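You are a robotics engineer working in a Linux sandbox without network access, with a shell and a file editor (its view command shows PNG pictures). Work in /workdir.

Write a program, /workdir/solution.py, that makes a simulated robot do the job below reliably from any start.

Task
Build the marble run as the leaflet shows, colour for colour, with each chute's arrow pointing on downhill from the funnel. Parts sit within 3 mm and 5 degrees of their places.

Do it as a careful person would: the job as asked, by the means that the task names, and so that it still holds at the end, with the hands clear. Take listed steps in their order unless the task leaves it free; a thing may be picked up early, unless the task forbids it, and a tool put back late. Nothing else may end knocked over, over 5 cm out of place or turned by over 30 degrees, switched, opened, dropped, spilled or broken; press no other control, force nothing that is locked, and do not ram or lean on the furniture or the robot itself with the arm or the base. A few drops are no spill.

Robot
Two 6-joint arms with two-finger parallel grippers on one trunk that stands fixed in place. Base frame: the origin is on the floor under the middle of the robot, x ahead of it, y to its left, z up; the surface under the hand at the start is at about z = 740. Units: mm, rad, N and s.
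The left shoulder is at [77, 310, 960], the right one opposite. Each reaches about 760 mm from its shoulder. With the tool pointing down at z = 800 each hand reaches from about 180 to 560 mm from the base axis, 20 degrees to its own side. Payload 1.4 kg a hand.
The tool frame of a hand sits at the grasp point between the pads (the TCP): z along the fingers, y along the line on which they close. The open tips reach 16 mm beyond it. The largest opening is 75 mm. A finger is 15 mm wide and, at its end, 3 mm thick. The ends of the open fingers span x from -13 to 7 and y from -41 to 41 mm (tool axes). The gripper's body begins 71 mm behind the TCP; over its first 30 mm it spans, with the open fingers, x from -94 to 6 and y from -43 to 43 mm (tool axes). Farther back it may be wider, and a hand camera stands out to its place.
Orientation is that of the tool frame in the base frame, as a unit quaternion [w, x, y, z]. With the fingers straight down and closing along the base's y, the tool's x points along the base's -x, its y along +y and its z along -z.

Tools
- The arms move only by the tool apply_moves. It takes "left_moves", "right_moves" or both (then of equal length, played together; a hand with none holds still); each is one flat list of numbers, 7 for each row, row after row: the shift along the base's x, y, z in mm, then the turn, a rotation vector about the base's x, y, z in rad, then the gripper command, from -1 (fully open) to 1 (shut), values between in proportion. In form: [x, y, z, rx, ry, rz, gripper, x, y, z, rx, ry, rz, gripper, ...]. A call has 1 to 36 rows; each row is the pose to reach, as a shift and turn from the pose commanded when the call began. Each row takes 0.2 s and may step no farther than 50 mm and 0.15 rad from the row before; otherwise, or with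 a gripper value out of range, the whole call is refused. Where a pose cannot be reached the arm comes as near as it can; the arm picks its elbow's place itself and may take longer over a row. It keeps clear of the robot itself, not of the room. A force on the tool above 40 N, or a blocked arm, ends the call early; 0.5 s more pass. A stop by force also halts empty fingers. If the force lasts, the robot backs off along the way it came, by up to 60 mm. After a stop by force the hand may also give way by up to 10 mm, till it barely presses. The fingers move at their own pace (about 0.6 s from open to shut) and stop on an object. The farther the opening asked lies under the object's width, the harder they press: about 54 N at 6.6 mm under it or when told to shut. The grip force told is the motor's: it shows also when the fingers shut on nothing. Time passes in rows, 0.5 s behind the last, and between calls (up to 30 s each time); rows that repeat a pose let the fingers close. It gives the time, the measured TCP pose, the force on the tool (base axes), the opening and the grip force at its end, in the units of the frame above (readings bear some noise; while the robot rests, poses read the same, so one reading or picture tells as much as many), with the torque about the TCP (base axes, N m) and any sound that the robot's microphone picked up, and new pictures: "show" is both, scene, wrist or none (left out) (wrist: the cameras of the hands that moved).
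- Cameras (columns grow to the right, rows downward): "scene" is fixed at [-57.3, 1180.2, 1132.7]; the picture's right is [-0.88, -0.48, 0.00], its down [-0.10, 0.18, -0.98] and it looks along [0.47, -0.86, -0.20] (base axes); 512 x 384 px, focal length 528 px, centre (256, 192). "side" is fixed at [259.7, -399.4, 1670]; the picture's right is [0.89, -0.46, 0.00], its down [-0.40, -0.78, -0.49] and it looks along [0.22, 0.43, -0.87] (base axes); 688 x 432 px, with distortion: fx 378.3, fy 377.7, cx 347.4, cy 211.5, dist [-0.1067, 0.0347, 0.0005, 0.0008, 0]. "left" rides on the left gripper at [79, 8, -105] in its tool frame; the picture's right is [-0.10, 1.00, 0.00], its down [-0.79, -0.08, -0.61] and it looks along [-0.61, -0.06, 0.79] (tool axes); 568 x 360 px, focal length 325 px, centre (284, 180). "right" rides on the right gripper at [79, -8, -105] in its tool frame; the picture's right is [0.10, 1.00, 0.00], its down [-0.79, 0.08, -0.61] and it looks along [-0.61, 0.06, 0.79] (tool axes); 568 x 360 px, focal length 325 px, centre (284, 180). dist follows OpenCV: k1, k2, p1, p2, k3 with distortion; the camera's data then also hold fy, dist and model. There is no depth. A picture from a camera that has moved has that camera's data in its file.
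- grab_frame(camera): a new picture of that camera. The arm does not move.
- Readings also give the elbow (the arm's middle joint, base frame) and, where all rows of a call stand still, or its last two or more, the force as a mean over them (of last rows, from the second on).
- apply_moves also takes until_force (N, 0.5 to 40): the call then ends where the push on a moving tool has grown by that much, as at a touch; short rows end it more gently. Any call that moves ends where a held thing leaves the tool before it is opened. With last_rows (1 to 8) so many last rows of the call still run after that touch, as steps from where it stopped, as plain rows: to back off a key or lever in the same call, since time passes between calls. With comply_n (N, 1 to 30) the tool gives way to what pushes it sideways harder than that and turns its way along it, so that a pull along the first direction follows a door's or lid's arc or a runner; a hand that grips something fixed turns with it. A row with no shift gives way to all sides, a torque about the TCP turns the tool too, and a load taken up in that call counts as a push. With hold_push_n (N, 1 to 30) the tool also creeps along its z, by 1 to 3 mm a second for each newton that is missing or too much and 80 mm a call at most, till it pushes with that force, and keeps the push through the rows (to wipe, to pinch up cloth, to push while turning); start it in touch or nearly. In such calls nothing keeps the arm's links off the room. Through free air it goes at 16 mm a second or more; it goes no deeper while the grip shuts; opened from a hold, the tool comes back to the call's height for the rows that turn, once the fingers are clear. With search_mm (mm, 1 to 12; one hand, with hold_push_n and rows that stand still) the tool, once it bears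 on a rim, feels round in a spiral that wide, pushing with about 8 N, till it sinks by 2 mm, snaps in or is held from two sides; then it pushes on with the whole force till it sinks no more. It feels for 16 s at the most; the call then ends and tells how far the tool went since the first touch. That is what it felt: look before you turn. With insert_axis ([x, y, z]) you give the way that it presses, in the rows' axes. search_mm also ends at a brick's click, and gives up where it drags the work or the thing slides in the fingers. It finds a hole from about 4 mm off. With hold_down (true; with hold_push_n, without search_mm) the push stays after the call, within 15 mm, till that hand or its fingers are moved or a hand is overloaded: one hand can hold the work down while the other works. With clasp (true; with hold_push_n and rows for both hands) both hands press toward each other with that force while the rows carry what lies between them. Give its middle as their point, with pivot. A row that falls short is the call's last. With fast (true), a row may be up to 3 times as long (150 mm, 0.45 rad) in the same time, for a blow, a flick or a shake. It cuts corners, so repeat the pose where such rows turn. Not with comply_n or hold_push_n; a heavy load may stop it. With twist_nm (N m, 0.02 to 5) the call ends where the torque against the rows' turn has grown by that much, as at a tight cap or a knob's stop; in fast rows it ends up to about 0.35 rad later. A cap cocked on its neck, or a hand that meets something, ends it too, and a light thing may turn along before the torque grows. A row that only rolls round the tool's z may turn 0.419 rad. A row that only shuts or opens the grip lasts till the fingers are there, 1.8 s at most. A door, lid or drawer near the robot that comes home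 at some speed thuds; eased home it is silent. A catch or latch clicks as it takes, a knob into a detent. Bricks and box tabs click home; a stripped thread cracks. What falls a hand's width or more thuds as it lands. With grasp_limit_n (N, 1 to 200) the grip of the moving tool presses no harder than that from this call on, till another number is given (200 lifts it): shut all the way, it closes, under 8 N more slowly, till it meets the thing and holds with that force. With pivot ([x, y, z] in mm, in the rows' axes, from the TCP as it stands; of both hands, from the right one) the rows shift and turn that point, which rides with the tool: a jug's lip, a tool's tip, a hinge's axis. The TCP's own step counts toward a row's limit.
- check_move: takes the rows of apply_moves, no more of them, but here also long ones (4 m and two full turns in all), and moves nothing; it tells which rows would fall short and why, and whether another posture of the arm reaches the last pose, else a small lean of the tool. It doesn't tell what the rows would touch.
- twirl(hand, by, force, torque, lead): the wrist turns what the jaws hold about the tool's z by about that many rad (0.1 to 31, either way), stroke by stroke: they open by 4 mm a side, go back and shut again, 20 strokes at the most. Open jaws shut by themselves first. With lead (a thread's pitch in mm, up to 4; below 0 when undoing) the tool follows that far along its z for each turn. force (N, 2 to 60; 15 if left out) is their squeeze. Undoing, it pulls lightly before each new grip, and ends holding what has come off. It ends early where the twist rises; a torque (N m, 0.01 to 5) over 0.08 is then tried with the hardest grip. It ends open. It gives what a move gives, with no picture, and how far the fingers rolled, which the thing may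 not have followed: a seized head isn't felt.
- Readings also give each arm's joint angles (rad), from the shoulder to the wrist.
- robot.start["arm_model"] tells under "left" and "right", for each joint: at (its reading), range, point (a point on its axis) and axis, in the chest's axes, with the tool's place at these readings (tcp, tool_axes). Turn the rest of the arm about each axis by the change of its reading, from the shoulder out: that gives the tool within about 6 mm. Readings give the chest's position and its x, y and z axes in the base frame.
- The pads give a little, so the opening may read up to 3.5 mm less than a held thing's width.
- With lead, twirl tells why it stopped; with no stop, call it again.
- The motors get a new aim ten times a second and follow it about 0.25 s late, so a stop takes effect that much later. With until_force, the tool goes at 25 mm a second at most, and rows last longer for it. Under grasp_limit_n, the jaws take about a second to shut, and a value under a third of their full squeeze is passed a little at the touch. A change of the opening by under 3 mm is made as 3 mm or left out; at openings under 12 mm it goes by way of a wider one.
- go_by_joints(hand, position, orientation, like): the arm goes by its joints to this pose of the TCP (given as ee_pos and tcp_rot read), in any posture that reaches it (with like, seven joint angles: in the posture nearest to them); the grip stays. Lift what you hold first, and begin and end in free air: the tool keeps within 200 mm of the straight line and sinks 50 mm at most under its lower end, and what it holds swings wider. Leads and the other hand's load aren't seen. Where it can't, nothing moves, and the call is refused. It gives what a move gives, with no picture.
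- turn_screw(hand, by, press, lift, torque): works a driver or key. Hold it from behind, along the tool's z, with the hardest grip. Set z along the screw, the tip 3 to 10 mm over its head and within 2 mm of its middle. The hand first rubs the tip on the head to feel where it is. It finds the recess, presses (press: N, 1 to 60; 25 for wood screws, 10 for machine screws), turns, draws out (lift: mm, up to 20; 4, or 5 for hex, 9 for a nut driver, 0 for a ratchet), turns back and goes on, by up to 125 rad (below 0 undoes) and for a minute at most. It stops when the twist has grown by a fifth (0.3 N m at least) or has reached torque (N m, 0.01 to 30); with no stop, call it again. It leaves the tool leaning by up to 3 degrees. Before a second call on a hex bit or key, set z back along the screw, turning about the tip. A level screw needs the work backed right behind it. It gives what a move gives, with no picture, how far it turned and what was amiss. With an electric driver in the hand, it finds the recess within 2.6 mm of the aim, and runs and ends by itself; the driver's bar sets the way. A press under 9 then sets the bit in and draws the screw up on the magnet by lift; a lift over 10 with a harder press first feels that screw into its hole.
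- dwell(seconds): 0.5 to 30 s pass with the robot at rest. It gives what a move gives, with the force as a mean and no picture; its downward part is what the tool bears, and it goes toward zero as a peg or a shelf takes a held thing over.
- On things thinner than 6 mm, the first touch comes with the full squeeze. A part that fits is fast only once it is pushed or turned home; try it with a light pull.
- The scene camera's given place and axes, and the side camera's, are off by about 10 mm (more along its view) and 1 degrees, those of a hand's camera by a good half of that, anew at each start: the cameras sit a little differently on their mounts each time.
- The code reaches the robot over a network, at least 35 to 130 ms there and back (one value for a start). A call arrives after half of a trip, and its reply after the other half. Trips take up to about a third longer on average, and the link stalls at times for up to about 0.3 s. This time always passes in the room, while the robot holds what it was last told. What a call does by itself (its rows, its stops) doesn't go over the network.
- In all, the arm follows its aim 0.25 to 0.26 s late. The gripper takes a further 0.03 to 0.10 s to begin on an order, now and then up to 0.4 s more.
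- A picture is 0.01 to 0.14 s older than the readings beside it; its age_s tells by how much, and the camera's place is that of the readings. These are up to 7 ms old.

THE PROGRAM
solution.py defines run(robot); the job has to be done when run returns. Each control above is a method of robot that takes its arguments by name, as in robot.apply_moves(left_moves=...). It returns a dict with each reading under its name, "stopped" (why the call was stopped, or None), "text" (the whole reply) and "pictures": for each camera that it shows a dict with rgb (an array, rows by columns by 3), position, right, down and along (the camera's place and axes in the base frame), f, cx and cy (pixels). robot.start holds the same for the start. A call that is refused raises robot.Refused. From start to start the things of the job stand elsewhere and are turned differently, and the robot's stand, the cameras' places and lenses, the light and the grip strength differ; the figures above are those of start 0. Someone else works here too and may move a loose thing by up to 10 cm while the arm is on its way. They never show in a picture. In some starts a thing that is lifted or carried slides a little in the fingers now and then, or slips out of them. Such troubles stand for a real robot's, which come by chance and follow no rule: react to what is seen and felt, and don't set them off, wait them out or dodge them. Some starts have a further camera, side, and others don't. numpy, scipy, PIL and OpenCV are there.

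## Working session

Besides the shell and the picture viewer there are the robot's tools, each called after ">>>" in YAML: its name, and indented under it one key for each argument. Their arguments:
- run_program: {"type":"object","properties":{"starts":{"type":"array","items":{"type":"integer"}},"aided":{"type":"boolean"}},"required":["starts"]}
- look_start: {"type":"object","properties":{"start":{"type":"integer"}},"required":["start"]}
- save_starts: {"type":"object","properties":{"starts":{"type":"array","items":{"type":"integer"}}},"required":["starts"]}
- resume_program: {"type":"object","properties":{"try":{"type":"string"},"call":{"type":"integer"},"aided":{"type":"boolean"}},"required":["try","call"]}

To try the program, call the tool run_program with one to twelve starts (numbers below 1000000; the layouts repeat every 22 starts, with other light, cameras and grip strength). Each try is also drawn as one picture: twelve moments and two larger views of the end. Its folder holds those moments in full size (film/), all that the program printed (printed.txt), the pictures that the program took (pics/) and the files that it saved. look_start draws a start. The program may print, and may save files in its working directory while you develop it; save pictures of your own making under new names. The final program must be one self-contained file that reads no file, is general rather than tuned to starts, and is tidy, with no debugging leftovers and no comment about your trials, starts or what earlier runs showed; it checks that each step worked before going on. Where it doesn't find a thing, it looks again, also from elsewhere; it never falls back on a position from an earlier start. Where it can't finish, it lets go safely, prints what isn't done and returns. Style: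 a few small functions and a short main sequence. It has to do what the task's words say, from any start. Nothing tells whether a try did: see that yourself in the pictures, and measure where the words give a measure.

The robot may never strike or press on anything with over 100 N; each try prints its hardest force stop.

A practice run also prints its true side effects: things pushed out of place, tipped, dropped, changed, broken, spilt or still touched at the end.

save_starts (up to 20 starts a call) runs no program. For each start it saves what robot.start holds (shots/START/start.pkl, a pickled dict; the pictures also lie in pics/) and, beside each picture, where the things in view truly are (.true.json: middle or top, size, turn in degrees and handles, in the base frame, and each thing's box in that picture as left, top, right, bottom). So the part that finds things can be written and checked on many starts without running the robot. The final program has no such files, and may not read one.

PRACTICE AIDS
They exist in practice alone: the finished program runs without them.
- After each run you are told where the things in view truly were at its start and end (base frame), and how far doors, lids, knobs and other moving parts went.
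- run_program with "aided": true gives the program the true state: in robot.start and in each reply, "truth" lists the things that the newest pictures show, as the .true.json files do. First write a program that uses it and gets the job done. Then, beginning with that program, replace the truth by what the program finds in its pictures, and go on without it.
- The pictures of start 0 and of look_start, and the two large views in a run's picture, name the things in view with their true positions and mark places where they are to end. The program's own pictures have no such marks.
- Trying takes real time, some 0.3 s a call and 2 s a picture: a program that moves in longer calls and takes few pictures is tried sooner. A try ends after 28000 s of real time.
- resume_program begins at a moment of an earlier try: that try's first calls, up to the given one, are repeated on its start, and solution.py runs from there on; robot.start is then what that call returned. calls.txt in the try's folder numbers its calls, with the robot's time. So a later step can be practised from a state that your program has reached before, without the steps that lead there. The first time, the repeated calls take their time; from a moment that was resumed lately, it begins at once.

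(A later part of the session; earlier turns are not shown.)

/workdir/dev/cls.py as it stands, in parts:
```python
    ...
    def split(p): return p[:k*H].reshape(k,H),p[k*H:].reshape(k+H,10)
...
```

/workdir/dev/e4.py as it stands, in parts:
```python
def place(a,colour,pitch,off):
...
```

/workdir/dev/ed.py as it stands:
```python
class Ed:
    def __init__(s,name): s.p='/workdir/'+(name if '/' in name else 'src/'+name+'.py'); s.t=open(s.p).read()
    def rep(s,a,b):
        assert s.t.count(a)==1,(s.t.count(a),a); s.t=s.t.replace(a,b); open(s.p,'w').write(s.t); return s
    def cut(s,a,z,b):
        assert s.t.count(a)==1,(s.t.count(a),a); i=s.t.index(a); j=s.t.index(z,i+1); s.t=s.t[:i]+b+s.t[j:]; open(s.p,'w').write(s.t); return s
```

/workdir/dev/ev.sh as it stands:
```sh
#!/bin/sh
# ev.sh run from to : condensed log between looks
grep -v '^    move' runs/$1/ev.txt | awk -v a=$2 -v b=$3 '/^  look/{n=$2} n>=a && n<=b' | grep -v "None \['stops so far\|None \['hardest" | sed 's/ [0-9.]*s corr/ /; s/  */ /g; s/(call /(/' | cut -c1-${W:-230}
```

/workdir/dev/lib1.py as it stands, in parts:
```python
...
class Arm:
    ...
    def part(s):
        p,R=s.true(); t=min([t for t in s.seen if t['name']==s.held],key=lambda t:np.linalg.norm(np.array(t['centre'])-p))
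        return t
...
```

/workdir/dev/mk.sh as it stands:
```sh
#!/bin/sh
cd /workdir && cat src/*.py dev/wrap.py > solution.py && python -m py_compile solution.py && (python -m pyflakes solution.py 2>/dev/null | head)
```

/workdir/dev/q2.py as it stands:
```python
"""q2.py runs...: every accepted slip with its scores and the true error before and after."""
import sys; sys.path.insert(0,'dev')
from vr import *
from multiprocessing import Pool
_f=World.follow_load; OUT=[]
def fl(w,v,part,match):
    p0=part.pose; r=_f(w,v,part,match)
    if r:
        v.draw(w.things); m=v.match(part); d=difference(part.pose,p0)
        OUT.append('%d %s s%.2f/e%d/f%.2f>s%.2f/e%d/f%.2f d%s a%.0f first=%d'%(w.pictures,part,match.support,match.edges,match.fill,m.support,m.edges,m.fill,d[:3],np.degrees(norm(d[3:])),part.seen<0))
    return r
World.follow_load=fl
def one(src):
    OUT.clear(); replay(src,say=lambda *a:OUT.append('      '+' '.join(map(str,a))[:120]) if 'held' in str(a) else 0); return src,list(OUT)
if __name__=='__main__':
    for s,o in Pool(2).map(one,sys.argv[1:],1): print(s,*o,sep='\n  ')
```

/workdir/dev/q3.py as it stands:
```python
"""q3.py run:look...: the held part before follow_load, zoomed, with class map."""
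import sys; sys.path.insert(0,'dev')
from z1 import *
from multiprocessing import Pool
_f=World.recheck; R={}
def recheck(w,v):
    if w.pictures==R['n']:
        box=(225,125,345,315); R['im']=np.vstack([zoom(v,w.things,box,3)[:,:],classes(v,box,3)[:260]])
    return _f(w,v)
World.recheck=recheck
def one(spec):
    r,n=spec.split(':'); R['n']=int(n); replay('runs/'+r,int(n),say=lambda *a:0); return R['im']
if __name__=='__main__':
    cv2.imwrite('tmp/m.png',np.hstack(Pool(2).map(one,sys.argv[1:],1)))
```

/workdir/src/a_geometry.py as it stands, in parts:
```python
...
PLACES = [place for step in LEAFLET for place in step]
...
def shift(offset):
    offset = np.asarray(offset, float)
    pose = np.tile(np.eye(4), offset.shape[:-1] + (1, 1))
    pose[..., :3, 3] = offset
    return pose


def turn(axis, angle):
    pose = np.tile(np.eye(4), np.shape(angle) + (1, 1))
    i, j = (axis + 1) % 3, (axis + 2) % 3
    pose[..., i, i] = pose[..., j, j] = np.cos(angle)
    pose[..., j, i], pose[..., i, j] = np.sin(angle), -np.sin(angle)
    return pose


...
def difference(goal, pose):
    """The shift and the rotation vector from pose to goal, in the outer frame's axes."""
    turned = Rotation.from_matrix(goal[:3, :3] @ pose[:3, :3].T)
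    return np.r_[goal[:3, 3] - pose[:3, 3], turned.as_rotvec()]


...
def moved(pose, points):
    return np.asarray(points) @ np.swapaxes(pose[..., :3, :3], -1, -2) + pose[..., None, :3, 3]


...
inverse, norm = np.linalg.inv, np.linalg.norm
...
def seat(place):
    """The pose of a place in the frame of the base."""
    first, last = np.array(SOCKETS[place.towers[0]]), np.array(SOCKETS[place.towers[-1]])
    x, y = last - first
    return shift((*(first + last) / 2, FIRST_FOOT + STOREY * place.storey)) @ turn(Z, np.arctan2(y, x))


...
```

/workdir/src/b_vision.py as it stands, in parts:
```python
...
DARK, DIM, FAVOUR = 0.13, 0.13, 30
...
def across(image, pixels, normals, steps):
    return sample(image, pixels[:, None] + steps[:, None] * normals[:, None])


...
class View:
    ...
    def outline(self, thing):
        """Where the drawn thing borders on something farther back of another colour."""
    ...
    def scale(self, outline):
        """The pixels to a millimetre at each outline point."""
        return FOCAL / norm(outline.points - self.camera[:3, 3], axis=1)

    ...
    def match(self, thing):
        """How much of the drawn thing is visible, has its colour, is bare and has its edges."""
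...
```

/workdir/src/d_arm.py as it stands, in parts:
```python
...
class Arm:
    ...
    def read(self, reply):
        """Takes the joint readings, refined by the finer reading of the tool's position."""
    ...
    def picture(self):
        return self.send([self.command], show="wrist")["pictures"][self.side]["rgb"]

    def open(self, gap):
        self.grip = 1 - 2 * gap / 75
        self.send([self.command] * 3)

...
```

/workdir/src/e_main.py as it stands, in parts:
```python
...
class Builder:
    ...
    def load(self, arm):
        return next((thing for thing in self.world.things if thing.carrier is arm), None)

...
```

```bash
cd /workdir; export OPENBLAS_NUM_THREADS=1; A=$(ls -d runs/028_* runs/027_* | grep -v "start49\|start62"); SET="DIM=.2" python dev/vs.py $A;  python dev/q2.py $A
```

```text
column 94 mean [-0.5  -0.08 -0.45  0.  ] rms [1.42 0.5  0.67 0.  ] max [3.11 1.33 1.57 0.  ]
turret 37 mean [-0.78 -0.15  0.23  0.  ] rms [1.09 0.44 0.41 0.  ] max [1.97 1.3  1.   0.  ]
funnel 12 mean [-0.22 -0.03 -1.19  0.  ] rms [1.08 0.56 1.4  0.  ] max [2.46 1.35 2.54 0.  ]
chute 36 mean [-0.17  0.08 -0.14 -0.32] rms [0.77 0.42 0.47 0.61] max [1.53 1.05 1.02 1.35]
notes 17 held 15 false 0
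runs/027_start10
        124 l held orange chute err [-0.3 -1.  -2.8] tilt 2/2
runs/027_start12
runs/027_start15
        9 l held red column err [ 2.9 -0.7 -2.7] tilt 1/0
  151 yellow funnel s0.65/e195/f0.96>s0.78/e197/f0.94 d[ 0.1  0.2 -0.1] a1 first=0
        152 l held yellow funnel err [-0.6  1.1 -0.3] tilt 1/6
        154 l held yellow funnel err [-0.7  0.7 -0.2] tilt 1/6
runs/027_start8
        156 l held yellow funnel err [-2.8  0.3 -2.6] tilt 1/1
        157 l held yellow funnel err [-2.   0.1 -2.6] tilt 0/0
runs/028_start44
        9 l held red column err [-0.9 -1.3 -2.6] tilt 0/1
  27 yellow column s0.74/e101/f0.95>s0.96/e103/f0.96 d[ 2.7  0.2 -1.1] a7 first=1
        27 r held yellow column err [-7.7  2.1 -0.4] tilt 7/0
        28 r held yellow column err [-2.1 -1.1 -1.2] tilt 3/10
        29 r held yellow column err [-1.4 -0.8 -1.2] tilt 4/11
        30 r held yellow column err [-1.9 -1.6 -1.1] tilt 4/11
        31 r held yellow column err [-0.9 -0.9 -1.4] tilt 4/11
runs/028_start45
runs/028_start46
  38 yellow column s0.84/e94/f0.93>s0.95/e96/f0.94 d[ 0.7  0.2 -0.6] a1 first=1
runs/028_start55
  7 red column s0.78/e100/f0.95>s0.93/e101/f0.95 d[ 0.3  0.  -0.3] a2 first=1
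  25 yellow column s0.83/e103/f0.95>s0.99/e103/f0.96 d[ 2.   0.3 -0.6] a5 first=1
        25 r held yellow column err [-4.3 -0.7  0.2] tilt 5/0
        26 r held yellow column err [-2.6 -1.3 -0.4] tilt 2/7
        27 r held yellow column err [-2.7 -1.7 -0.9] tilt 2/7
        28 r held yellow column err [-2.2 -0.7 -1. ] tilt 2/7
        29 r held yellow column err [-2.7 -1.3 -1.5] tilt 2/7
        30 r held yellow column err [-2.8 -1.2 -1. ] tilt 2/7
        31 r held yellow column err [-1.8 -0.9 -1.1] tilt 2/7
runs/028_start58
runs/028_start60
runs/028_start61
runs/028_start63
runs/028_start64
runs/028_start65
```

```bash
cd /workdir; export OPENBLAS_NUM_THREADS=1; sed -i 's/box=(225,125,345,315)/box=(225,135,345,345)/' dev/q3.py; python dev/q3.py 028_start44:25 028_start44:26 028_start44:27 028_start55:24 028_start55:25; W=200 sh dev/ev.sh 028_start44 23 28
```

```text
 look 23 (62) l [-0.2 0.2 0.8] 0.1deg held s0.92 chg 0.7mm 0.3deg viserr [-0.4 -1.7 -0.1]
 look 24 (64) l [ 1.1 -0.3 0. ] 0.2deg ~blue column(626,-19,760)>blue column(627,-19,760)
 CARRIED blue column(627,-19,760) seated [ 0.1 -0.8 -0.1]
PLAN t131 call 65 yellow column(472,-293,740) right cost 9 pitch 31 z 51 to [518.2 -10.8 760.6] (('yellow',), 0) margins 0.89 1.00
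 look 25 (69) r [-0.7 0.1 -0.7] 0.5deg ?white base a2359 v0.11 f0.70 s0.41
 look 26 (71) r [ 0.1 -0.1 0.3] 0.1deg ?white base a1894 v0.10 f0.58 s0.30
 homed 1.2 [-1. -0.2 -0.6]
 look 27 (74) r [-0.8 0.6 -0.6] 0.2deg ?white base a2113 v0.11 f0.64 s0.28 held s0.89 chg 3.6mm 10.1deg viserr [ 0.4 -5. -0.2]
 picked gap 34.6
 look 28 (76) r [ 3.4 -2.4 -1.6] 0.5deg held s0.93 chg 1.4mm 0.2deg
```

View /workdir/tmp/m.png

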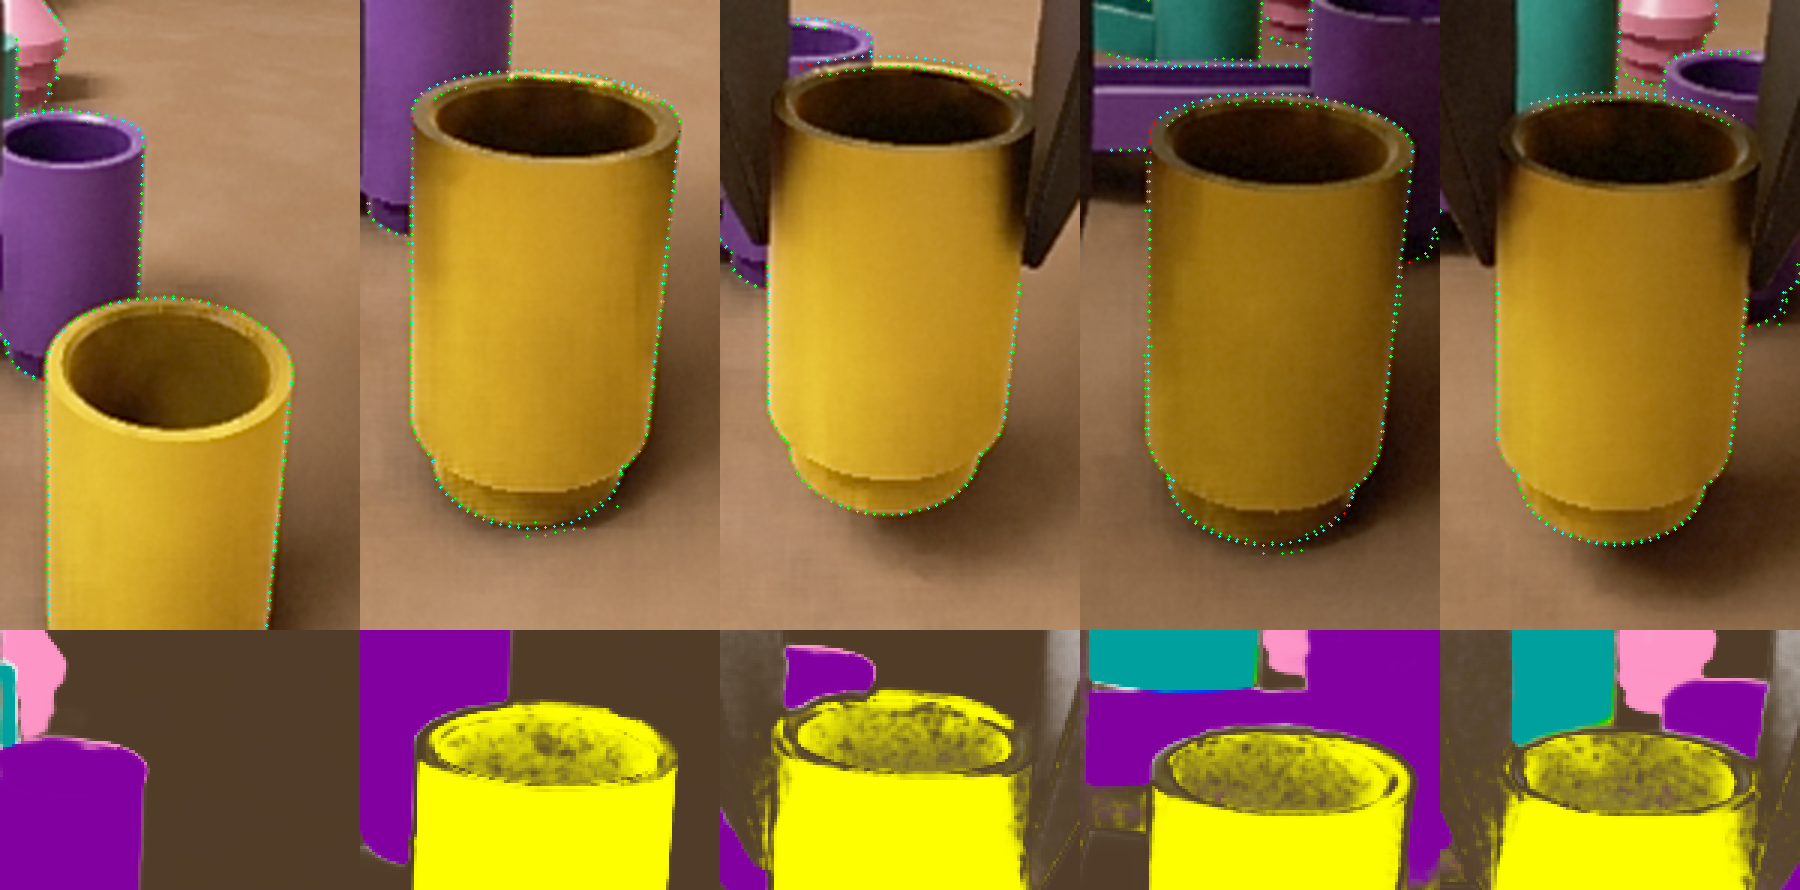

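```bash
cd /workdir; export OPENBLAS_NUM_THREADS=1; python - <<'E'
import sys; sys.path.insert(0,'dev')
from ed import Ed
e=Ed('b_vision')
e.rep('''        self.dim = np.float32((cv2.blur(rgb, (3, 3)).max(2) < DIM) & ~self.hidden)
''','')
e.rep('DARK, DIM, FAVOUR = 0.13, 0.13, 30','DARK, FAVOUR = 0.15, 30').rep('across(self.dim,','across(self.dark,')
e.rep('''1.2 + 0.5 * self.scale(outline)''','''1.2 + np.where(outline.hollow, 1.1, 0.5) * self.scale(outline)''')
e.cut('''            gain, pose = max(((better.support''','''            if gain > 0.1:''','''            gain, pose = max(((better.support - match.support - norm(difference(pose, part.pose) * UNLIKELY), pose)
                              for pose, better in fits if better.edges > 0.6 * match.edges),
                             key=lambda entry: entry[0], default=(0, pose))
''')
e.rep('''

def in_fingers''','''
# What each mm and rad by which a held part would have slid counts against believing it.
UNLIKELY = np.repeat((0.008, 0.5), 3)


def in_fingers''')
e.rep('''# A piece of a thing as drawn, points on its visible outline, and how well it shows in a picture.''','''# A piece of a thing as drawn; points on its visible outline, hollow on the rim of a tube's dark
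# opening; and how well the thing shows in a picture.''')
E
A=$(ls -d runs/028_* runs/027_* | grep -v "start49\|start62"); python dev/vs.py -n $A | grep -v "^02.* 15 14$"; sh dev/mk.sh
```

```text
   124 l held orange chute err [-0.3 -1.1 -2.8] tilt 2/2
   9 l held red column err [ 3.  -0.6 -2.8] tilt 1/0
   152 l held yellow funnel err [-0.2  0.8 -0.4] tilt 1/6
   156 l held yellow funnel err [-2.5  0.2 -2.7] tilt 1/1
   9 l held red column err [-0.8 -1.2 -2.6] tilt 0/1
   27 r held yellow column err [-6.6  1.8  0.6] tilt 3/0
   106 l held orange chute err [ 1.7 -3.3 -2.6] tilt 2/2
028_start46 15 4
   3 r ARROW orange chute 1
028_start64 15 7
column 94 mean [-0.52 -0.08 -0.44  0.  ] rms [1.43 0.5  0.67 0.  ] max [3.1  1.28 1.73 0.  ]
turret 37 mean [-0.76 -0.15  0.22  0.  ] rms [1.07 0.44 0.42 0.  ] max [1.92 1.31 1.1  0.  ]
funnel 12 mean [-0.2  -0.04 -1.2   0.  ] rms [1.11 0.55 1.41 0.  ] max [2.43 1.29 2.53 0.  ]
chute 36 mean [-0.16  0.08 -0.16 -0.32] rms [0.77 0.43 0.47 0.61] max [1.4  1.04 1.05 1.35]
notes 16 held 14 false 0
```

>>> run_program:
  starts: [46,62,64,49,66,67,69,70,72,73,74,75]
  aided: true

```text
start 46: the program ran to its end; ended at 789 s after 441 calls; force stops 0; side effects: none; picture: runs/029_start46/film.png
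truly, at the start (base frame, mm): marble run base middle [609.0, 53.0, 755.0], turned -110.0 degrees; red column middle [435.0, 122.0, 769.0], turned -104.0 degrees; red column middle [689.0, -108.0, 769.0], turned -60.0 degrees; red column middle [450.0, 395.0, 769.0], turned -114.0 degrees; blue column middle [435.0, -33.0, 769.0], turned -84.0 degrees; blue column middle [467.0, 295.0, 769.0], turned -60.0 degrees; yellow column middle [456.0, -271.0, 769.0], turned -71.0 degrees; green column middle [495.0, 223.0, 769.0], turned -94.0 degrees; orange chute middle [603.0, 276.0, 769.0], turned -96.0 degrees; purple chute middle [517.0, -174.0, 769.0], turned 90.0 degrees; teal chute middle [581.0, -213.0, 769.0], turned -86.0 degrees; yellow funnel middle [694.0, 280.0, 768.0], turned -102.0 degrees; pink turret middle [414.0, -136.0, 768.0], turned -96.0 degrees; pink turret middle [417.0, 204.0, 768.0], turned -78.0 degrees; pink turret middle [747.0, -218.0, 768.0], turned -120.0 degrees
truly, at the end (base frame, mm): marble run base middle [583.0, 51.0, 755.0], turned -114.0 degrees; red column middle [655.0, 79.0, 885.0], turned -106.0 degrees; red column middle [655.0, 79.0, 789.0], turned -10.0 degrees; red column middle [655.0, 79.0, 837.0], turned -149.0 degrees; blue column middle [611.0, -22.0, 837.0], turned -99.0 degrees; blue column middle [611.0, -22.0, 789.0], turned -89.0 degrees; yellow column middle [511.0, 23.0, 789.0], turned -31.0 degrees; green column middle [555.0, 124.0, 789.0], turned -113.0 degrees; orange chute middle [633.0, 28.0, 933.0], turned -114.0 degrees; purple chute middle [560.0, 0.0, 885.0], turned 156.0 degrees; teal chute middle [533.0, 73.0, 837.0], turned 66.0 degrees; yellow funnel middle [655.0, 78.0, 980.0], turned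 -124.0 degrees; pink turret middle [510.0, 22.0, 932.0], turned -78.0 degrees; pink turret middle [555.0, 123.0, 884.0], turned -81.0 degrees; pink turret middle [611.0, -22.0, 980.0], turned -98.0 degrees
Trouble: the orange chute is not where it was
calls 441 robot time 788.5 real 601 cpu 76

start 62: the program ran to its end; ended at 775 s after 411 calls; force stops 0; side effects: none; picture: runs/029_start62/film.png
truly, at the start (base frame, mm): marble run base middle [604.0, 16.0, 755.0], turned -86.0 degrees; red column middle [409.0, 70.0, 769.0], turned -72.0 degrees; red column middle [683.0, -131.0, 769.0], turned -75.0 degrees; red column middle [431.0, 180.0, 769.0], turned -105.0 degrees; blue column middle [433.0, -149.0, 769.0], turned -126.0 degrees; blue column middle [554.0, 320.0, 769.0], turned -58.0 degrees; yellow column middle [506.0, -366.0, 769.0], turned -57.0 degrees; green column middle [552.0, 168.0, 769.0], turned -74.0 degrees; orange chute middle [625.0, 217.0, 769.0], turned -85.0 degrees; purple chute middle [537.0, -239.0, 769.0], turned 99.0 degrees; teal chute middle [608.0, -175.0, 769.0], turned -84.0 degrees; yellow funnel middle [731.0, 199.0, 768.0], turned -90.0 degrees; pink turret middle [414.0, -227.0, 768.0], turned -93.0 degrees; pink turret middle [508.0, 249.0, 768.0], turned -88.0 degrees; pink turret middle [665.0, -301.0, 768.0], turned -114.0 degrees
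truly, at the end (base frame, mm): marble run base middle [573.0, 17.0, 755.0], turned -95.0 degrees; red column middle [633.0, 67.0, 837.0], turned -66.0 degrees; red column middle [632.0, 67.0, 885.0], turned -30.0 degrees; red column middle [633.0, 67.0, 789.0], turned -115.0 degrees; blue column middle [623.0, -42.0, 789.0], turned -97.0 degrees; blue column middle [623.0, -42.0, 837.0], turned -81.0 degrees; yellow column middle [514.0, -32.0, 789.0], turned -28.0 degrees; green column middle [524.0, 77.0, 789.0], turned -96.0 degrees; orange chute middle [628.0, 13.0, 933.0], turned -95.0 degrees; purple chute middle [569.0, -37.0, 885.0], turned 174.0 degrees; teal chute middle [519.0, 23.0, 837.0], turned 85.0 degrees; yellow funnel middle [634.0, 67.0, 980.0], turned -98.0 degrees; pink turret middle [524.0, 77.0, 884.0], turned -66.0 degrees; pink turret middle [624.0, -42.0, 980.0], turned -108.0 degrees; pink turret middle [514.0, -31.0, 932.0], turned -88.0 degrees
calls 411 robot time 774.9 real 611 cpu 77

start 64: the program ran to its end; ended at 803 s after 474 calls; force stops 0; side effects: none; picture: runs/029_start64/film.png
truly, at the start (base frame, mm): marble run base middle [541.0, 52.0, 755.0], turned -87.0 degrees; red column middle [435.0, 229.0, 769.0], turned -80.0 degrees; red column middle [706.0, -111.0, 769.0], turned -65.0 degrees; red column middle [504.0, 371.0, 769.0], turned -80.0 degrees; blue column middle [483.0, -94.0, 769.0], turned -88.0 degrees; blue column middle [488.0, 228.0, 769.0], turned -92.0 degrees; yellow column middle [469.0, -310.0, 769.0], turned -67.0 degrees; green column middle [551.0, 205.0, 769.0], turned -85.0 degrees; orange chute middle [616.0, 262.0, 769.0], turned -80.0 degrees; purple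 chute middle [555.0, -147.0, 769.0], turned 87.0 degrees; teal chute middle [630.0, -151.0, 769.0], turned -87.0 degrees; yellow funnel middle [771.0, 240.0, 768.0], turned -67.0 degrees; pink turret middle [416.0, -153.0, 768.0], turned -91.0 degrees; pink turret middle [512.0, 306.0, 768.0], turned -81.0 degrees; pink turret middle [709.0, -235.0, 768.0], turned -80.0 degrees
truly, at the end (base frame, mm): marble run base middle [544.0, 50.0, 755.0], turned -87.0 degrees; red column middle [596.0, 108.0, 789.0], turned -89.0 degrees; red column middle [596.0, 108.0, 885.0], turned -75.0 degrees; red column middle [596.0, 107.0, 837.0], turned -114.0 degrees; blue column middle [601.0, -2.0, 789.0], turned -75.0 degrees; blue column middle [601.0, -2.0, 837.0], turned -111.0 degrees; yellow column middle [492.0, -8.0, 789.0], turned -28.0 degrees; green column middle [486.0, 102.0, 789.0], turned -99.0 degrees; orange chute middle [599.0, 53.0, 933.0], turned -87.0 degrees; purple chute middle [547.0, -5.0, 885.0], turned -177.0 degrees; teal chute middle [490.0, 47.0, 837.0], turned 93.0 degrees; yellow funnel middle [596.0, 108.0, 980.0], turned -68.0 degrees; pink turret middle [492.0, -7.0, 932.0], turned -80.0 degrees; pink turret middle [487.0, 102.0, 884.0], turned -113.0 degrees; pink turret middle [602.0, -1.0, 980.0], turned -52.0 degrees
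Trouble: no part can be brought to its place
Trouble: no part can be brought to its place
calls 474 robot time 802.5 real 640 cpu 81

start 49: the program ran to its end; ended at 768 s after 422 calls; force stops 0; side effects: none; picture: runs/029_start49/film.png
truly, at the start (base frame, mm): marble run base middle [592.0, -7.0, 755.0], turned -94.0 degrees; red column middle [421.0, 116.0, 769.0], turned -84.0 degrees; red column middle [684.0, -181.0, 769.0], turned -117.0 degrees; red column middle [517.0, 318.0, 769.0], turned -105.0 degrees; blue column middle [414.0, -55.0, 769.0], turned -85.0 degrees; blue column middle [454.0, 284.0, 769.0], turned -115.0 degrees; yellow column middle [409.0, -307.0, 769.0], turned -94.0 degrees; green column middle [500.0, 152.0, 769.0], turned -76.0 degrees; orange chute middle [616.0, 219.0, 769.0], turned -98.0 degrees; purple chute middle [533.0, -231.0, 769.0], turned 83.0 degrees; teal chute middle [609.0, -198.0, 769.0], turned -92.0 degrees; yellow funnel middle [709.0, 202.0, 768.0], turned -71.0 degrees; pink turret middle [445.0, -242.0, 768.0], turned -64.0 degrees; pink turret middle [501.0, 219.0, 768.0], turned -81.0 degrees; pink turret middle [683.0, -248.0, 768.0], turned -75.0 degrees
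truly, at the end (base frame, mm): marble run base middle [560.0, -9.0, 755.0], turned -85.0 degrees; red column middle [610.0, 50.0, 789.0], turned -62.0 degrees; red column middle [610.0, 52.0, 885.0], turned -60.0 degrees; red column middle [610.0, 51.0, 837.0], turned -118.0 degrees; blue column middle [620.0, -58.0, 789.0], turned -88.0 degrees; blue column middle [620.0, -58.0, 837.0], turned -139.0 degrees; yellow column middle [510.0, -68.0, 789.0], turned -55.0 degrees; green column middle [501.0, 41.0, 789.0], turned -77.0 degrees; orange chute middle [615.0, -2.0, 933.0], turned -85.0 degrees; purple chute middle [565.0, -63.0, 885.0], turned -174.0 degrees; teal chute middle [505.0, -14.0, 837.0], turned 95.0 degrees; yellow funnel middle [610.0, 53.0, 980.0], turned -82.0 degrees; pink turret middle [511.0, -69.0, 932.0], turned -51.0 degrees; pink turret middle [501.0, 41.0, 884.0], turned -105.0 degrees; pink turret middle [620.0, -57.0, 980.0], turned -56.0 degrees
calls 422 robot time 767.7 real 594 cpu 73

start 66: the program ran to its end; ended at 721 s after 400 calls; force stops 0; side effects: none; picture: runs/029_start66/film.png
truly, at the start (base frame, mm): marble run base middle [574.0, 42.0, 755.0], turned -95.0 degrees; red column middle [483.0, 208.0, 769.0], turned -56.0 degrees; red column middle [692.0, -102.0, 769.0], turned -77.0 degrees; red column middle [470.0, 402.0, 769.0], turned -125.0 degrees; blue column middle [470.0, -121.0, 769.0], turned -103.0 degrees; blue column middle [417.0, 285.0, 769.0], turned -98.0 degrees; yellow column middle [468.0, -290.0, 769.0], turned -98.0 degrees; green column middle [554.0, 213.0, 769.0], turned -90.0 degrees; orange chute middle [615.0, 252.0, 769.0], turned -82.0 degrees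; purple chute middle [548.0, -204.0, 769.0], turned 96.0 degrees; teal chute middle [619.0, -158.0, 769.0], turned -82.0 degrees; yellow funnel middle [713.0, 284.0, 768.0], turned -110.0 degrees; pink turret middle [478.0, -214.0, 768.0], turned -77.0 degrees; pink turret middle [493.0, 284.0, 768.0], turned -65.0 degrees; pink turret middle [740.0, -203.0, 768.0], turned -61.0 degrees
truly, at the end (base frame, mm): marble run base middle [551.0, 39.0, 755.0], turned -101.0 degrees; red column middle [615.0, 82.0, 837.0], turned -71.0 degrees; red column middle [615.0, 83.0, 885.0], turned -78.0 degrees; red column middle [615.0, 82.0, 789.0], turned -161.0 degrees; blue column middle [595.0, -25.0, 837.0], turned -109.0 degrees; blue column middle [595.0, -25.0, 789.0], turned -119.0 degrees; yellow column middle [487.0, -5.0, 789.0], turned -71.0 degrees; green column middle [508.0, 103.0, 789.0], turned -107.0 degrees; orange chute middle [606.0, 29.0, 933.0], turned -100.0 degrees; purple chute middle [542.0, -15.0, 885.0], turned 169.0 degrees; teal chute middle [498.0, 50.0, 837.0], turned 79.0 degrees; yellow funnel middle [615.0, 84.0, 980.0], turned -130.0 degrees; pink turret middle [488.0, -4.0, 932.0], turned -55.0 degrees; pink turret middle [509.0, 103.0, 884.0], turned -88.0 degrees; pink turret middle [597.0, -25.0, 980.0], turned -38.0 degrees
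Trouble: the blue column is not where it was
calls 400 robot time 720.7 real 566 cpu 73

start 67: the program ran to its end; ended at 820 s after 484 calls; force stops 0; side effects: none; picture: runs/029_start67/film.png
truly, at the start (base frame, mm): marble run base middle [603.0, 48.0, 755.0], turned -114.0 degrees; red column middle [425.0, 99.0, 769.0], turned -64.0 degrees; red column middle [737.0, -120.0, 769.0], turned -89.0 degrees; red column middle [486.0, 360.0, 769.0], turned -85.0 degrees; blue column middle [421.0, -101.0, 769.0], turned -92.0 degrees; blue column middle [465.0, 286.0, 769.0], turned -95.0 degrees; yellow column middle [489.0, -332.0, 769.0], turned -76.0 degrees; green column middle [521.0, 218.0, 769.0], turned -110.0 degrees; orange chute middle [609.0, 301.0, 769.0], turned -85.0 degrees; purple chute middle [533.0, -220.0, 769.0], turned 93.0 degrees; teal chute middle [628.0, -184.0, 769.0], turned -95.0 degrees; yellow funnel middle [730.0, 249.0, 768.0], turned -73.0 degrees; pink turret middle [456.0, -238.0, 768.0], turned -73.0 degrees; pink turret middle [541.0, 281.0, 768.0], turned -86.0 degrees; pink turret middle [733.0, -198.0, 768.0], turned -93.0 degrees
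truly, at the end (base frame, mm): marble run base middle [583.0, 59.0, 755.0], turned -105.0 degrees; red column middle [651.0, 97.0, 789.0], turned -46.0 degrees; red column middle [651.0, 97.0, 837.0], turned -31.0 degrees; red column middle [650.0, 98.0, 885.0], turned -108.0 degrees; blue column middle [622.0, -9.0, 837.0], turned -85.0 degrees; blue column middle [621.0, -8.0, 789.0], turned -116.0 degrees; yellow column middle [515.0, 20.0, 789.0], turned -32.0 degrees; green column middle [544.0, 127.0, 789.0], turned -135.0 degrees; orange chute middle [636.0, 45.0, 933.0], turned -105.0 degrees; purple chute middle [569.0, 6.0, 885.0], turned 165.0 degrees; teal chute middle [530.0, 73.0, 837.0], turned 75.0 degrees; yellow funnel middle [649.0, 98.0, 980.0], turned -87.0 degrees; pink turret middle [516.0, 21.0, 932.0], turned -30.0 degrees; pink turret middle [545.0, 126.0, 884.0], turned -100.0 degrees; pink turret middle [622.0, -8.0, 980.0], turned -74.0 degrees
calls 484 robot time 819.8 real 645 cpu 77

start 69: the program ran to its end; ended at 760 s after 411 calls; force stops 0; side effects: none; picture: runs/029_start69/film.png
truly, at the start (base frame, mm): marble run base middle [571.0, 51.0, 755.0], turned -91.0 degrees; red column middle [484.0, 225.0, 769.0], turned -100.0 degrees; red column middle [723.0, 21.0, 769.0], turned -65.0 degrees; red column middle [539.0, 400.0, 769.0], turned -111.0 degrees; blue column middle [499.0, -85.0, 769.0], turned -78.0 degrees; blue column middle [476.0, 289.0, 769.0], turned -106.0 degrees; yellow column middle [515.0, -310.0, 769.0], turned -68.0 degrees; green column middle [544.0, 223.0, 769.0], turned -101.0 degrees; orange chute middle [612.0, 307.0, 769.0], turned -99.0 degrees; purple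 chute middle [534.0, -196.0, 769.0], turned 84.0 degrees; teal chute middle [600.0, -210.0, 769.0], turned -87.0 degrees; yellow funnel middle [723.0, 270.0, 768.0], turned -76.0 degrees; pink turret middle [406.0, -162.0, 768.0], turned -94.0 degrees; pink turret middle [540.0, 290.0, 768.0], turned -90.0 degrees; pink turret middle [701.0, -218.0, 768.0], turned -92.0 degrees
truly, at the end (base frame, mm): marble run base middle [537.0, 50.0, 755.0], turned -99.0 degrees; red column middle [599.0, 95.0, 837.0], turned -115.0 degrees; red column middle [600.0, 95.0, 789.0], turned -69.0 degrees; red column middle [599.0, 95.0, 885.0], turned -144.0 degrees; blue column middle [583.0, -13.0, 789.0], turned -69.0 degrees; blue column middle [583.0, -13.0, 837.0], turned -136.0 degrees; yellow column middle [474.0, 4.0, 789.0], turned -53.0 degrees; green column middle [493.0, 113.0, 789.0], turned -123.0 degrees; orange chute middle [591.0, 41.0, 933.0], turned -99.0 degrees; purple chute middle [529.0, -5.0, 885.0], turned 170.0 degrees; teal chute middle [484.0, 59.0, 837.0], turned 80.0 degrees; yellow funnel middle [599.0, 95.0, 980.0], turned -87.0 degrees; pink turret middle [475.0, 4.0, 932.0], turned -77.0 degrees; pink turret middle [493.0, 113.0, 884.0], turned -112.0 degrees; pink turret middle [583.0, -13.0, 980.0], turned -66.0 degrees
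calls 411 robot time 760.2 real 613 cpu 79

start 70: the program ran to its end; ended at 754 s after 420 calls; force stops 0; side effects: none; picture: runs/029_start70/film.png
truly, at the start (base frame, mm): marble run base middle [569.0, 44.0, 755.0], turned -79.0 degrees; red column middle [452.0, 227.0, 769.0], turned -123.0 degrees; red column middle [602.0, -103.0, 769.0], turned -88.0 degrees; red column middle [494.0, 396.0, 769.0], turned -77.0 degrees; blue column middle [462.0, -115.0, 769.0], turned -82.0 degrees; blue column middle [413.0, 320.0, 769.0], turned -89.0 degrees; yellow column middle [478.0, -271.0, 769.0], turned -68.0 degrees; green column middle [550.0, 204.0, 769.0], turned -82.0 degrees; orange chute middle [605.0, 328.0, 769.0], turned -87.0 degrees; purple chute middle [539.0, -180.0, 769.0], turned 88.0 degrees; teal chute middle [618.0, -225.0, 769.0], turned -92.0 degrees; yellow funnel middle [685.0, 271.0, 768.0], turned -96.0 degrees; pink turret middle [465.0, -183.0, 768.0], turned -73.0 degrees; pink turret middle [535.0, 320.0, 768.0], turned -66.0 degrees; pink turret middle [724.0, -227.0, 768.0], turned -60.0 degrees
truly, at the end (base frame, mm): marble run base middle [535.0, 35.0, 755.0], turned -87.0 degrees; red column middle [587.0, 93.0, 885.0], turned -137.0 degrees; red column middle [587.0, 93.0, 837.0], turned -63.0 degrees; red column middle [587.0, 92.0, 789.0], turned -125.0 degrees; blue column middle [592.0, -17.0, 789.0], turned -87.0 degrees; blue column middle [592.0, -17.0, 837.0], turned -122.0 degrees; yellow column middle [482.0, -22.0, 789.0], turned -44.0 degrees; green column middle [478.0, 88.0, 789.0], turned -101.0 degrees; orange chute middle [590.0, 38.0, 933.0], turned -87.0 degrees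; purple chute middle [537.0, -19.0, 885.0], turned -177.0 degrees; teal chute middle [480.0, 33.0, 837.0], turned 93.0 degrees; yellow funnel middle [587.0, 93.0, 980.0], turned -112.0 degrees; pink turret middle [483.0, -22.0, 932.0], turned -51.0 degrees; pink turret middle [478.0, 88.0, 884.0], turned -94.0 degrees; pink turret middle [593.0, -16.0, 980.0], turned -43.0 degrees
Trouble: the red column is not where it was
calls 420 robot time 754.2 real 591 cpu 76

start 72: the program ran to its end; ended at 773 s after 408 calls; force stops 0; side effects: none; picture: runs/029_start72/film.png
truly, at the start (base frame, mm): marble run base middle [626.0, 50.0, 755.0], turned -110.0 degrees; red column middle [462.0, 239.0, 769.0], turned -88.0 degrees; red column middle [749.0, -110.0, 769.0], turned -80.0 degrees; red column middle [475.0, 378.0, 769.0], turned -91.0 degrees; blue column middle [446.0, -25.0, 769.0], turned -61.0 degrees; blue column middle [415.0, 319.0, 769.0], turned -76.0 degrees; yellow column middle [424.0, -265.0, 769.0], turned -82.0 degrees; green column middle [457.0, 150.0, 769.0], turned -80.0 degrees; orange chute middle [615.0, 269.0, 769.0], turned -94.0 degrees; purple chute middle [536.0, -206.0, 769.0], turned 103.0 degrees; teal chute middle [619.0, -173.0, 769.0], turned -80.0 degrees; yellow funnel middle [700.0, 277.0, 768.0], turned -101.0 degrees; pink turret middle [424.0, -162.0, 768.0], turned -104.0 degrees; pink turret middle [553.0, 232.0, 768.0], turned -89.0 degrees; pink turret middle [772.0, -194.0, 768.0], turned -64.0 degrees
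truly, at the end (base frame, mm): marble run base middle [598.0, 44.0, 755.0], turned -113.0 degrees; red column middle [669.0, 73.0, 837.0], turned -99.0 degrees; red column middle [669.0, 72.0, 885.0], turned -53.0 degrees; red column middle [670.0, 73.0, 789.0], turned -134.0 degrees; blue column middle [627.0, -28.0, 837.0], turned -75.0 degrees; blue column middle [627.0, -28.0, 789.0], turned -105.0 degrees; yellow column middle [526.0, 15.0, 789.0], turned -53.0 degrees; green column middle [569.0, 116.0, 789.0], turned -86.0 degrees; orange chute middle [648.0, 21.0, 933.0], turned -113.0 degrees; purple chute middle [576.0, -7.0, 885.0], turned 157.0 degrees; teal chute middle [548.0, 65.0, 837.0], turned 67.0 degrees; yellow funnel middle [668.0, 72.0, 980.0], turned -115.0 degrees; pink turret middle [626.0, -30.0, 980.0], turned -99.0 degrees; pink turret middle [570.0, 115.0, 884.0], turned -97.0 degrees; pink turret middle [526.0, 14.0, 932.0], turned -37.0 degrees
calls 408 robot time 772.6 real 611 cpu 95

start 73: the program ran to its end; ended at 674 s after 374 calls; force stops 0; side effects: none; picture: runs/029_start73/film.png
truly, at the start (base frame, mm): marble run base middle [546.0, 67.0, 755.0], turned -99.0 degrees; red column middle [406.0, 228.0, 769.0], turned -117.0 degrees; red column middle [692.0, -113.0, 769.0], turned -103.0 degrees; red column middle [526.0, 397.0, 769.0], turned -85.0 degrees; blue column middle [456.0, -100.0, 769.0], turned -63.0 degrees; blue column middle [473.0, 329.0, 769.0], turned -83.0 degrees; yellow column middle [436.0, -260.0, 769.0], turned -66.0 degrees; green column middle [472.0, 226.0, 769.0], turned -89.0 degrees; orange chute middle [622.0, 269.0, 769.0], turned -96.0 degrees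; purple chute middle [539.0, -163.0, 769.0], turned 87.0 degrees; teal chute middle [614.0, -225.0, 769.0], turned -90.0 degrees; yellow funnel middle [708.0, 234.0, 768.0], turned -86.0 degrees; pink turret middle [467.0, -166.0, 768.0], turned -101.0 degrees; pink turret middle [547.0, 309.0, 768.0], turned -77.0 degrees; pink turret middle [753.0, -189.0, 768.0], turned -110.0 degrees
truly, at the end (base frame, mm): marble run base middle [551.0, 64.0, 755.0], turned -98.0 degrees; red column middle [613.0, 110.0, 789.0], turned -122.0 degrees; red column middle [613.0, 111.0, 885.0], turned -95.0 degrees; red column middle [613.0, 111.0, 837.0], turned -115.0 degrees; blue column middle [598.0, 2.0, 837.0], turned -46.0 degrees; blue column middle [598.0, 2.0, 789.0], turned -116.0 degrees; yellow column middle [488.0, 18.0, 789.0], turned -38.0 degrees; green column middle [505.0, 126.0, 789.0], turned -103.0 degrees; orange chute middle [605.0, 57.0, 933.0], turned -97.0 degrees; purple chute middle [544.0, 10.0, 885.0], turned 172.0 degrees; teal chute middle [496.0, 72.0, 837.0], turned 82.0 degrees; yellow funnel middle [612.0, 112.0, 980.0], turned -97.0 degrees; pink turret middle [489.0, 18.0, 932.0], turned -76.0 degrees; pink turret middle [505.0, 126.0, 884.0], turned -102.0 degrees; pink turret middle [599.0, 3.0, 980.0], turned -90.0 degrees
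calls 374 robot time 673.5 real 535 cpu 68

start 74: the program ran to its end; ended at 863 s after 488 calls; force stops 0; side effects: none; picture: runs/029_start74/film.png
truly, at the start (base frame, mm): marble run base middle [590.0, 24.0, 755.0], turned -89.0 degrees; red column middle [472.0, 232.0, 769.0], turned -67.0 degrees; red column middle [750.0, -21.0, 769.0], turned -117.0 degrees; red column middle [514.0, 379.0, 769.0], turned -119.0 degrees; blue column middle [407.0, -39.0, 769.0], turned -58.0 degrees; blue column middle [439.0, 325.0, 769.0], turned -106.0 degrees; yellow column middle [403.0, -139.0, 769.0], turned -82.0 degrees; green column middle [532.0, 171.0, 769.0], turned -87.0 degrees; orange chute middle [602.0, 274.0, 769.0], turned -91.0 degrees; purple chute middle [550.0, -200.0, 769.0], turned 92.0 degrees; teal chute middle [617.0, -174.0, 769.0], turned -99.0 degrees; yellow funnel middle [721.0, 204.0, 768.0], turned -101.0 degrees; pink turret middle [482.0, -169.0, 768.0], turned -101.0 degrees; pink turret middle [525.0, 314.0, 768.0], turned -104.0 degrees; pink turret middle [764.0, -168.0, 768.0], turned -91.0 degrees
truly, at the end (base frame, mm): marble run base middle [565.0, 30.0, 755.0], turned -98.0 degrees; red column middle [627.0, 76.0, 837.0], turned -87.0 degrees; red column middle [627.0, 76.0, 789.0], turned -135.0 degrees; red column middle [627.0, 76.0, 885.0], turned -158.0 degrees; blue column middle [612.0, -33.0, 837.0], turned -70.0 degrees; blue column middle [611.0, -33.0, 789.0], turned -143.0 degrees; yellow column middle [502.0, -17.0, 789.0], turned -76.0 degrees; green column middle [518.0, 92.0, 789.0], turned -98.0 degrees; orange chute middle [620.0, 23.0, 933.0], turned -98.0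 degrees; purple chute middle [557.0, -24.0, 885.0], turned 172.0 degrees; teal chute middle [511.0, 37.0, 837.0], turned 82.0 degrees; yellow funnel middle [627.0, 77.0, 980.0], turned -106.0 degrees; pink turret middle [612.0, -31.0, 980.0], turned -93.0 degrees; pink turret middle [519.0, 92.0, 884.0], turned -129.0 degrees; pink turret middle [503.0, -16.0, 932.0], turned -67.0 degrees
calls 488 robot time 862.9 real 650 cpu 89

start 75: the program ran to its end; ended at 856 s after 474 calls; force stops 0; side effects: none; picture: runs/029_start75/film.png
truly, at the start (base frame, mm): marble run base middle [631.0, 60.0, 755.0], turned -96.0 degrees; red column middle [470.0, 214.0, 769.0], turned -69.0 degrees; red column middle [716.0, -87.0, 769.0], turned -82.0 degrees; red column middle [471.0, 356.0, 769.0], turned -105.0 degrees; blue column middle [463.0, 1.0, 769.0], turned -88.0 degrees; blue column middle [535.0, 358.0, 769.0], turned -72.0 degrees; yellow column middle [400.0, -250.0, 769.0], turned -74.0 degrees; green column middle [539.0, 232.0, 769.0], turned -96.0 degrees; orange chute middle [614.0, 265.0, 769.0], turned -101.0 degrees; purple chute middle [535.0, -205.0, 769.0], turned 77.0 degrees; teal chute middle [616.0, -198.0, 769.0], turned -85.0 degrees; yellow funnel middle [708.0, 256.0, 768.0], turned -92.0 degrees; pink turret middle [406.0, -86.0, 768.0], turned -74.0 degrees; pink turret middle [540.0, 290.0, 768.0], turned -90.0 degrees; pink turret middle [738.0, -221.0, 768.0], turned -77.0 degrees
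truly, at the end (base frame, mm): marble run base middle [605.0, 49.0, 755.0], turned -99.0 degrees; red column middle [668.0, 95.0, 837.0], turned -83.0 degrees; red column middle [668.0, 95.0, 885.0], turned -77.0 degrees; red column middle [668.0, 94.0, 789.0], turned -136.0 degrees; blue column middle [650.0, -14.0, 789.0], turned -99.0 degrees; blue column middle [650.0, -13.0, 837.0], turned -103.0 degrees; yellow column middle [542.0, 4.0, 789.0], turned -63.0 degrees; green column middle [560.0, 113.0, 789.0], turned -142.0 degrees; orange chute middle [660.0, 41.0, 933.0], turned -99.0 degrees; purple chute middle [597.0, -4.0, 885.0], turned 170.0 degrees; teal chute middle [551.0, 59.0, 837.0], turned 81.0 degrees; yellow funnel middle [669.0, 95.0, 980.0], turned -98.0 degrees; pink turret middle [543.0, 5.0, 932.0], turned -57.0 degrees; pink turret middle [560.0, 113.0, 884.0], turned -110.0 degrees; pink turret middle [652.0, -13.0, 980.0], turned -54.0 degrees
calls 474 robot time 855.9 real 640 cpu 83
```

```bash
cd /workdir; ls runs/029_start49 | grep -v "^v[0-9]"; ls runs/029_start49/film | head -20; cat runs/029_start49/printed.txt | head
```

```text
calls.txt
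ctl.pkl
ev.txt
events.pkl
film
film.png
log.pkl
pics
printed.txt
solution.py
00_0s.png
01_37s.png
02_62s.png
03_99s.png
04_144s.png
05_188s.png
06_262s.png
07_327s.png
08_453s.png
09_619s.png
10_686s.png
11_768s.png
calls 422 robot time 767.7 real 594 cpu 73
```

```bash
cd /workdir; export OPENBLAS_NUM_THREADS=1; cat > dev/fin.py <<'E'
"""fin.py runs... | fin.py - (reads 'truly, at the end' lines): how far each part is from its place."""
import sys,glob,pickle,re
exec(open('src/a_geometry.py').read()); np.set_printoptions(precision=1,suppress=True,linewidth=220)
def check(T):
    b=[u for u in T if 'base' in u['name']][0]; B=shift((*b['centre'][:2],740))@turn(Z,np.radians(b['yaw'])); out=[]
    for p in PLACES:
        G=B@seat(p); c=moved(G,[(0,0,28 if p.kind in('turret','funnel') else 29)])[0]
        u=min((u for u in T if u['name']==p.colour+' '+p.kind),key=lambda u:norm(u['centre']-c),default=None)
        if u is None: out.append((np.nan,)*4); continue
        d=u['centre']-c; yaw=(u['yaw']-np.degrees(np.arctan2(G[1,0],G[0,0]))+180)%360-180 if p.kind=='chute' else 0
        out.append((norm(d[:2]),d[2],yaw,u.get('tilt',0)))
    return np.array(out)
if __name__=='__main__':
    A=[]
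    if sys.argv[1]=='-': S=[(l.split(':')[0][:12],[dict(name=m[0].strip(),centre=np.array(eval(m[1])),yaw=float(m[2])) for m in re.findall(r'([a-z ]+?) middle (\[.*?\]), turned (\S+) degrees',l)]) for l in sys.stdin if 'middle' in l]
    else:
        S=[]
        for r in sys.argv[1:]:
            L=[o['truth'] for _,_,o in pickle.load(open(r+'/log.pkl','rb')) if o.get('truth')]; S.append((r[5:],max(L[-2:][::-1],key=len)))
    for n,T in S:
        D=check(T); A.append(D); print('%-12s'%n,D[:,0],'dz %.0f yaw %.0f tilt %.0f'%tuple(np.nanmax(abs(D[:,1:]),0)))
    print('mean        ',np.nanmean(A,0)[:,0]); print([p.colour[:2]+p.kind[:2]+str(p.storey) for p in PLACES])
E
python dev/fin.py runs/029_* runs/027_* runs/028_start{44,45,55,58,60,61,63,65}
```

```text
029_start46  [0.6 0.4 0.6 0.4 0.4 0.6 0.4 0.6 1.  0.7 0.4 0.6 1.2 1.1] dz 0 yaw 0 tilt 0
029_start49  [0.6 1.1 0.6 0.6 1.1 0.4 0.3 1.4 0.8 2.2 2.  0.6 1.1 2.4] dz 0 yaw 1 tilt 0
029_start62  [0.4 0.6 1.2 1.1 0.6 0.4 1.4 0.6 1.1 0.8 1.2 1.1 2.1 1.4] dz 0 yaw 1 tilt 0
029_start64  [0.2 0.8 0.2 0.2 0.8 0.8 0.9 0.2 0.1 0.1 1.1 0.8 0.8 0.2] dz 0 yaw 0 tilt 0
029_start66  [0.7 0.7 0.7 0.7 0.7 0.7 1.1 0.7 1.5 1.1 2.6 1.6 1.6 1.6] dz 0 yaw 1 tilt 0
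029_start67  [1.1 1.  0.6 0.6 0.6 1.1 0.3 0.4 0.3 0.3 0.4 1.  1.  1.4] dz 0 yaw 0 tilt 0
029_start69  [0.7 0.3 0.3 1.7 0.3 1.2 1.4 1.2 0.9 0.5 0.3 1.7 1.  1.2] dz 0 yaw 1 tilt 0
029_start70  [0.8 0.8 1.2 1.2 0.8 0.2 0.9 0.2 1.3 0.1 1.1 1.2 0.8 0.2] dz 0 yaw 0 tilt 0
029_start72  [0.2 0.2 0.2 0.2 0.2 1.1 0.8 1.6 0.6 1.6 2.2 1.6 0.9 2.4] dz 0 yaw 0 tilt 0
029_start73  [0.8 0.2 1.2 0.8 0.2 0.2 0.6 0.2 0.8 0.8 1.6 0.8 0.8 1.6] dz 0 yaw 1 tilt 0
029_start74  [0.8 1.2 0.9 0.2 0.9 0.8 0.8 0.8 0.6 0.8 1.1 0.8 0.8 0.2] dz 0 yaw 0 tilt 0
029_start75  [0.7 0.7 0.7 1.3 1.2 0.3 1.4 0.3 1.5 0.9 1.6 1.3 2.  1.1] dz 0 yaw 1 tilt 0
027_start10  [0.7 1.6 0.7 0.7 0.7 1.6 0.5 0.7 0.5 0.5 0.7 0.7 0.7 0.7] dz 0 yaw 1 tilt 0
027_start12  [1.1 0.5 0.6 1.2 0.5 1.1 0.4 1.1 0.7 1.  1.8 0.5 0.5 0.5] dz 0 yaw 1 tilt 0
027_start15  [1.1 1.6 0.2 0.2 1.1 0.2 0.7 1.  0.7 0.6 1.1 0.2 1.2 0.2] dz 0 yaw 1 tilt 0
027_start8   [1.2 0.2 0.8 1.2 0.2 1.2 0.6 1.2 0.8 2.  2.4 0.8 1.4 2. ] dz 0 yaw 0 tilt 0
028_start44  [0.7 0.7 0.7 0.7 0.7 0.7 0.5 1.6 1.5 0.5 2.6 0.7 1.6 1.6] dz 0 yaw 2 tilt 0
028_start45  [0.  1.  1.4 1.  1.  1.  0.  1.  1.4 1.4 1.  0.  1.  1.5] dz 0 yaw 1 tilt 0
028_start55  [1.  1.5 1.  1.  0.1 1.  1.  1.5 1.4 1.  2.3 0.1 1.4 1.5] dz 0 yaw 1 tilt 0
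028_start58  [1.1 1.1 0.9 0.3 1.1 0.7 0.7 1.1 1.4 1.4 1.9 0.9 1.9 1.7] dz 0 yaw 1 tilt 0
028_start60  [0.3 0.7 1.2 1.  0.7 1.1 1.5 0.3 0.5 0.8 1.3 1.9 0.7 1.7] dz 0 yaw 0 tilt 0
028_start61  [1.9 0.2 0.2 0.9 0.2 0.9 0.8 1.4 0.8 0.6 0.9 0.2 1.1 0.9] dz 0 yaw 1 tilt 0
028_start63  [0.8 0.5 0.9 0.8 0.5 0.8 1.3 0.8 0.5 1.  1.4 0.8 0.9 1.4] dz 0 yaw 0 tilt 0
028_start65  [1.  1.  1.  1.  2.  1.4 1.  1.4 2.  2.  1.4 1.  2.2 2.2] dz 0 yaw 0 tilt 0
mean         [0.8 0.8 0.8 0.8 0.7 0.8 0.8 0.9 1.  1.  1.4 0.9 1.2 1.3]
['reco0', 'blco0', 'yeco0', 'grco0', 'blco1', 'reco1', 'tech1', 'reco2', 'puch2', 'orch3', 'pitu4', 'pitu2', 'pitu3', 'yefu4']
```

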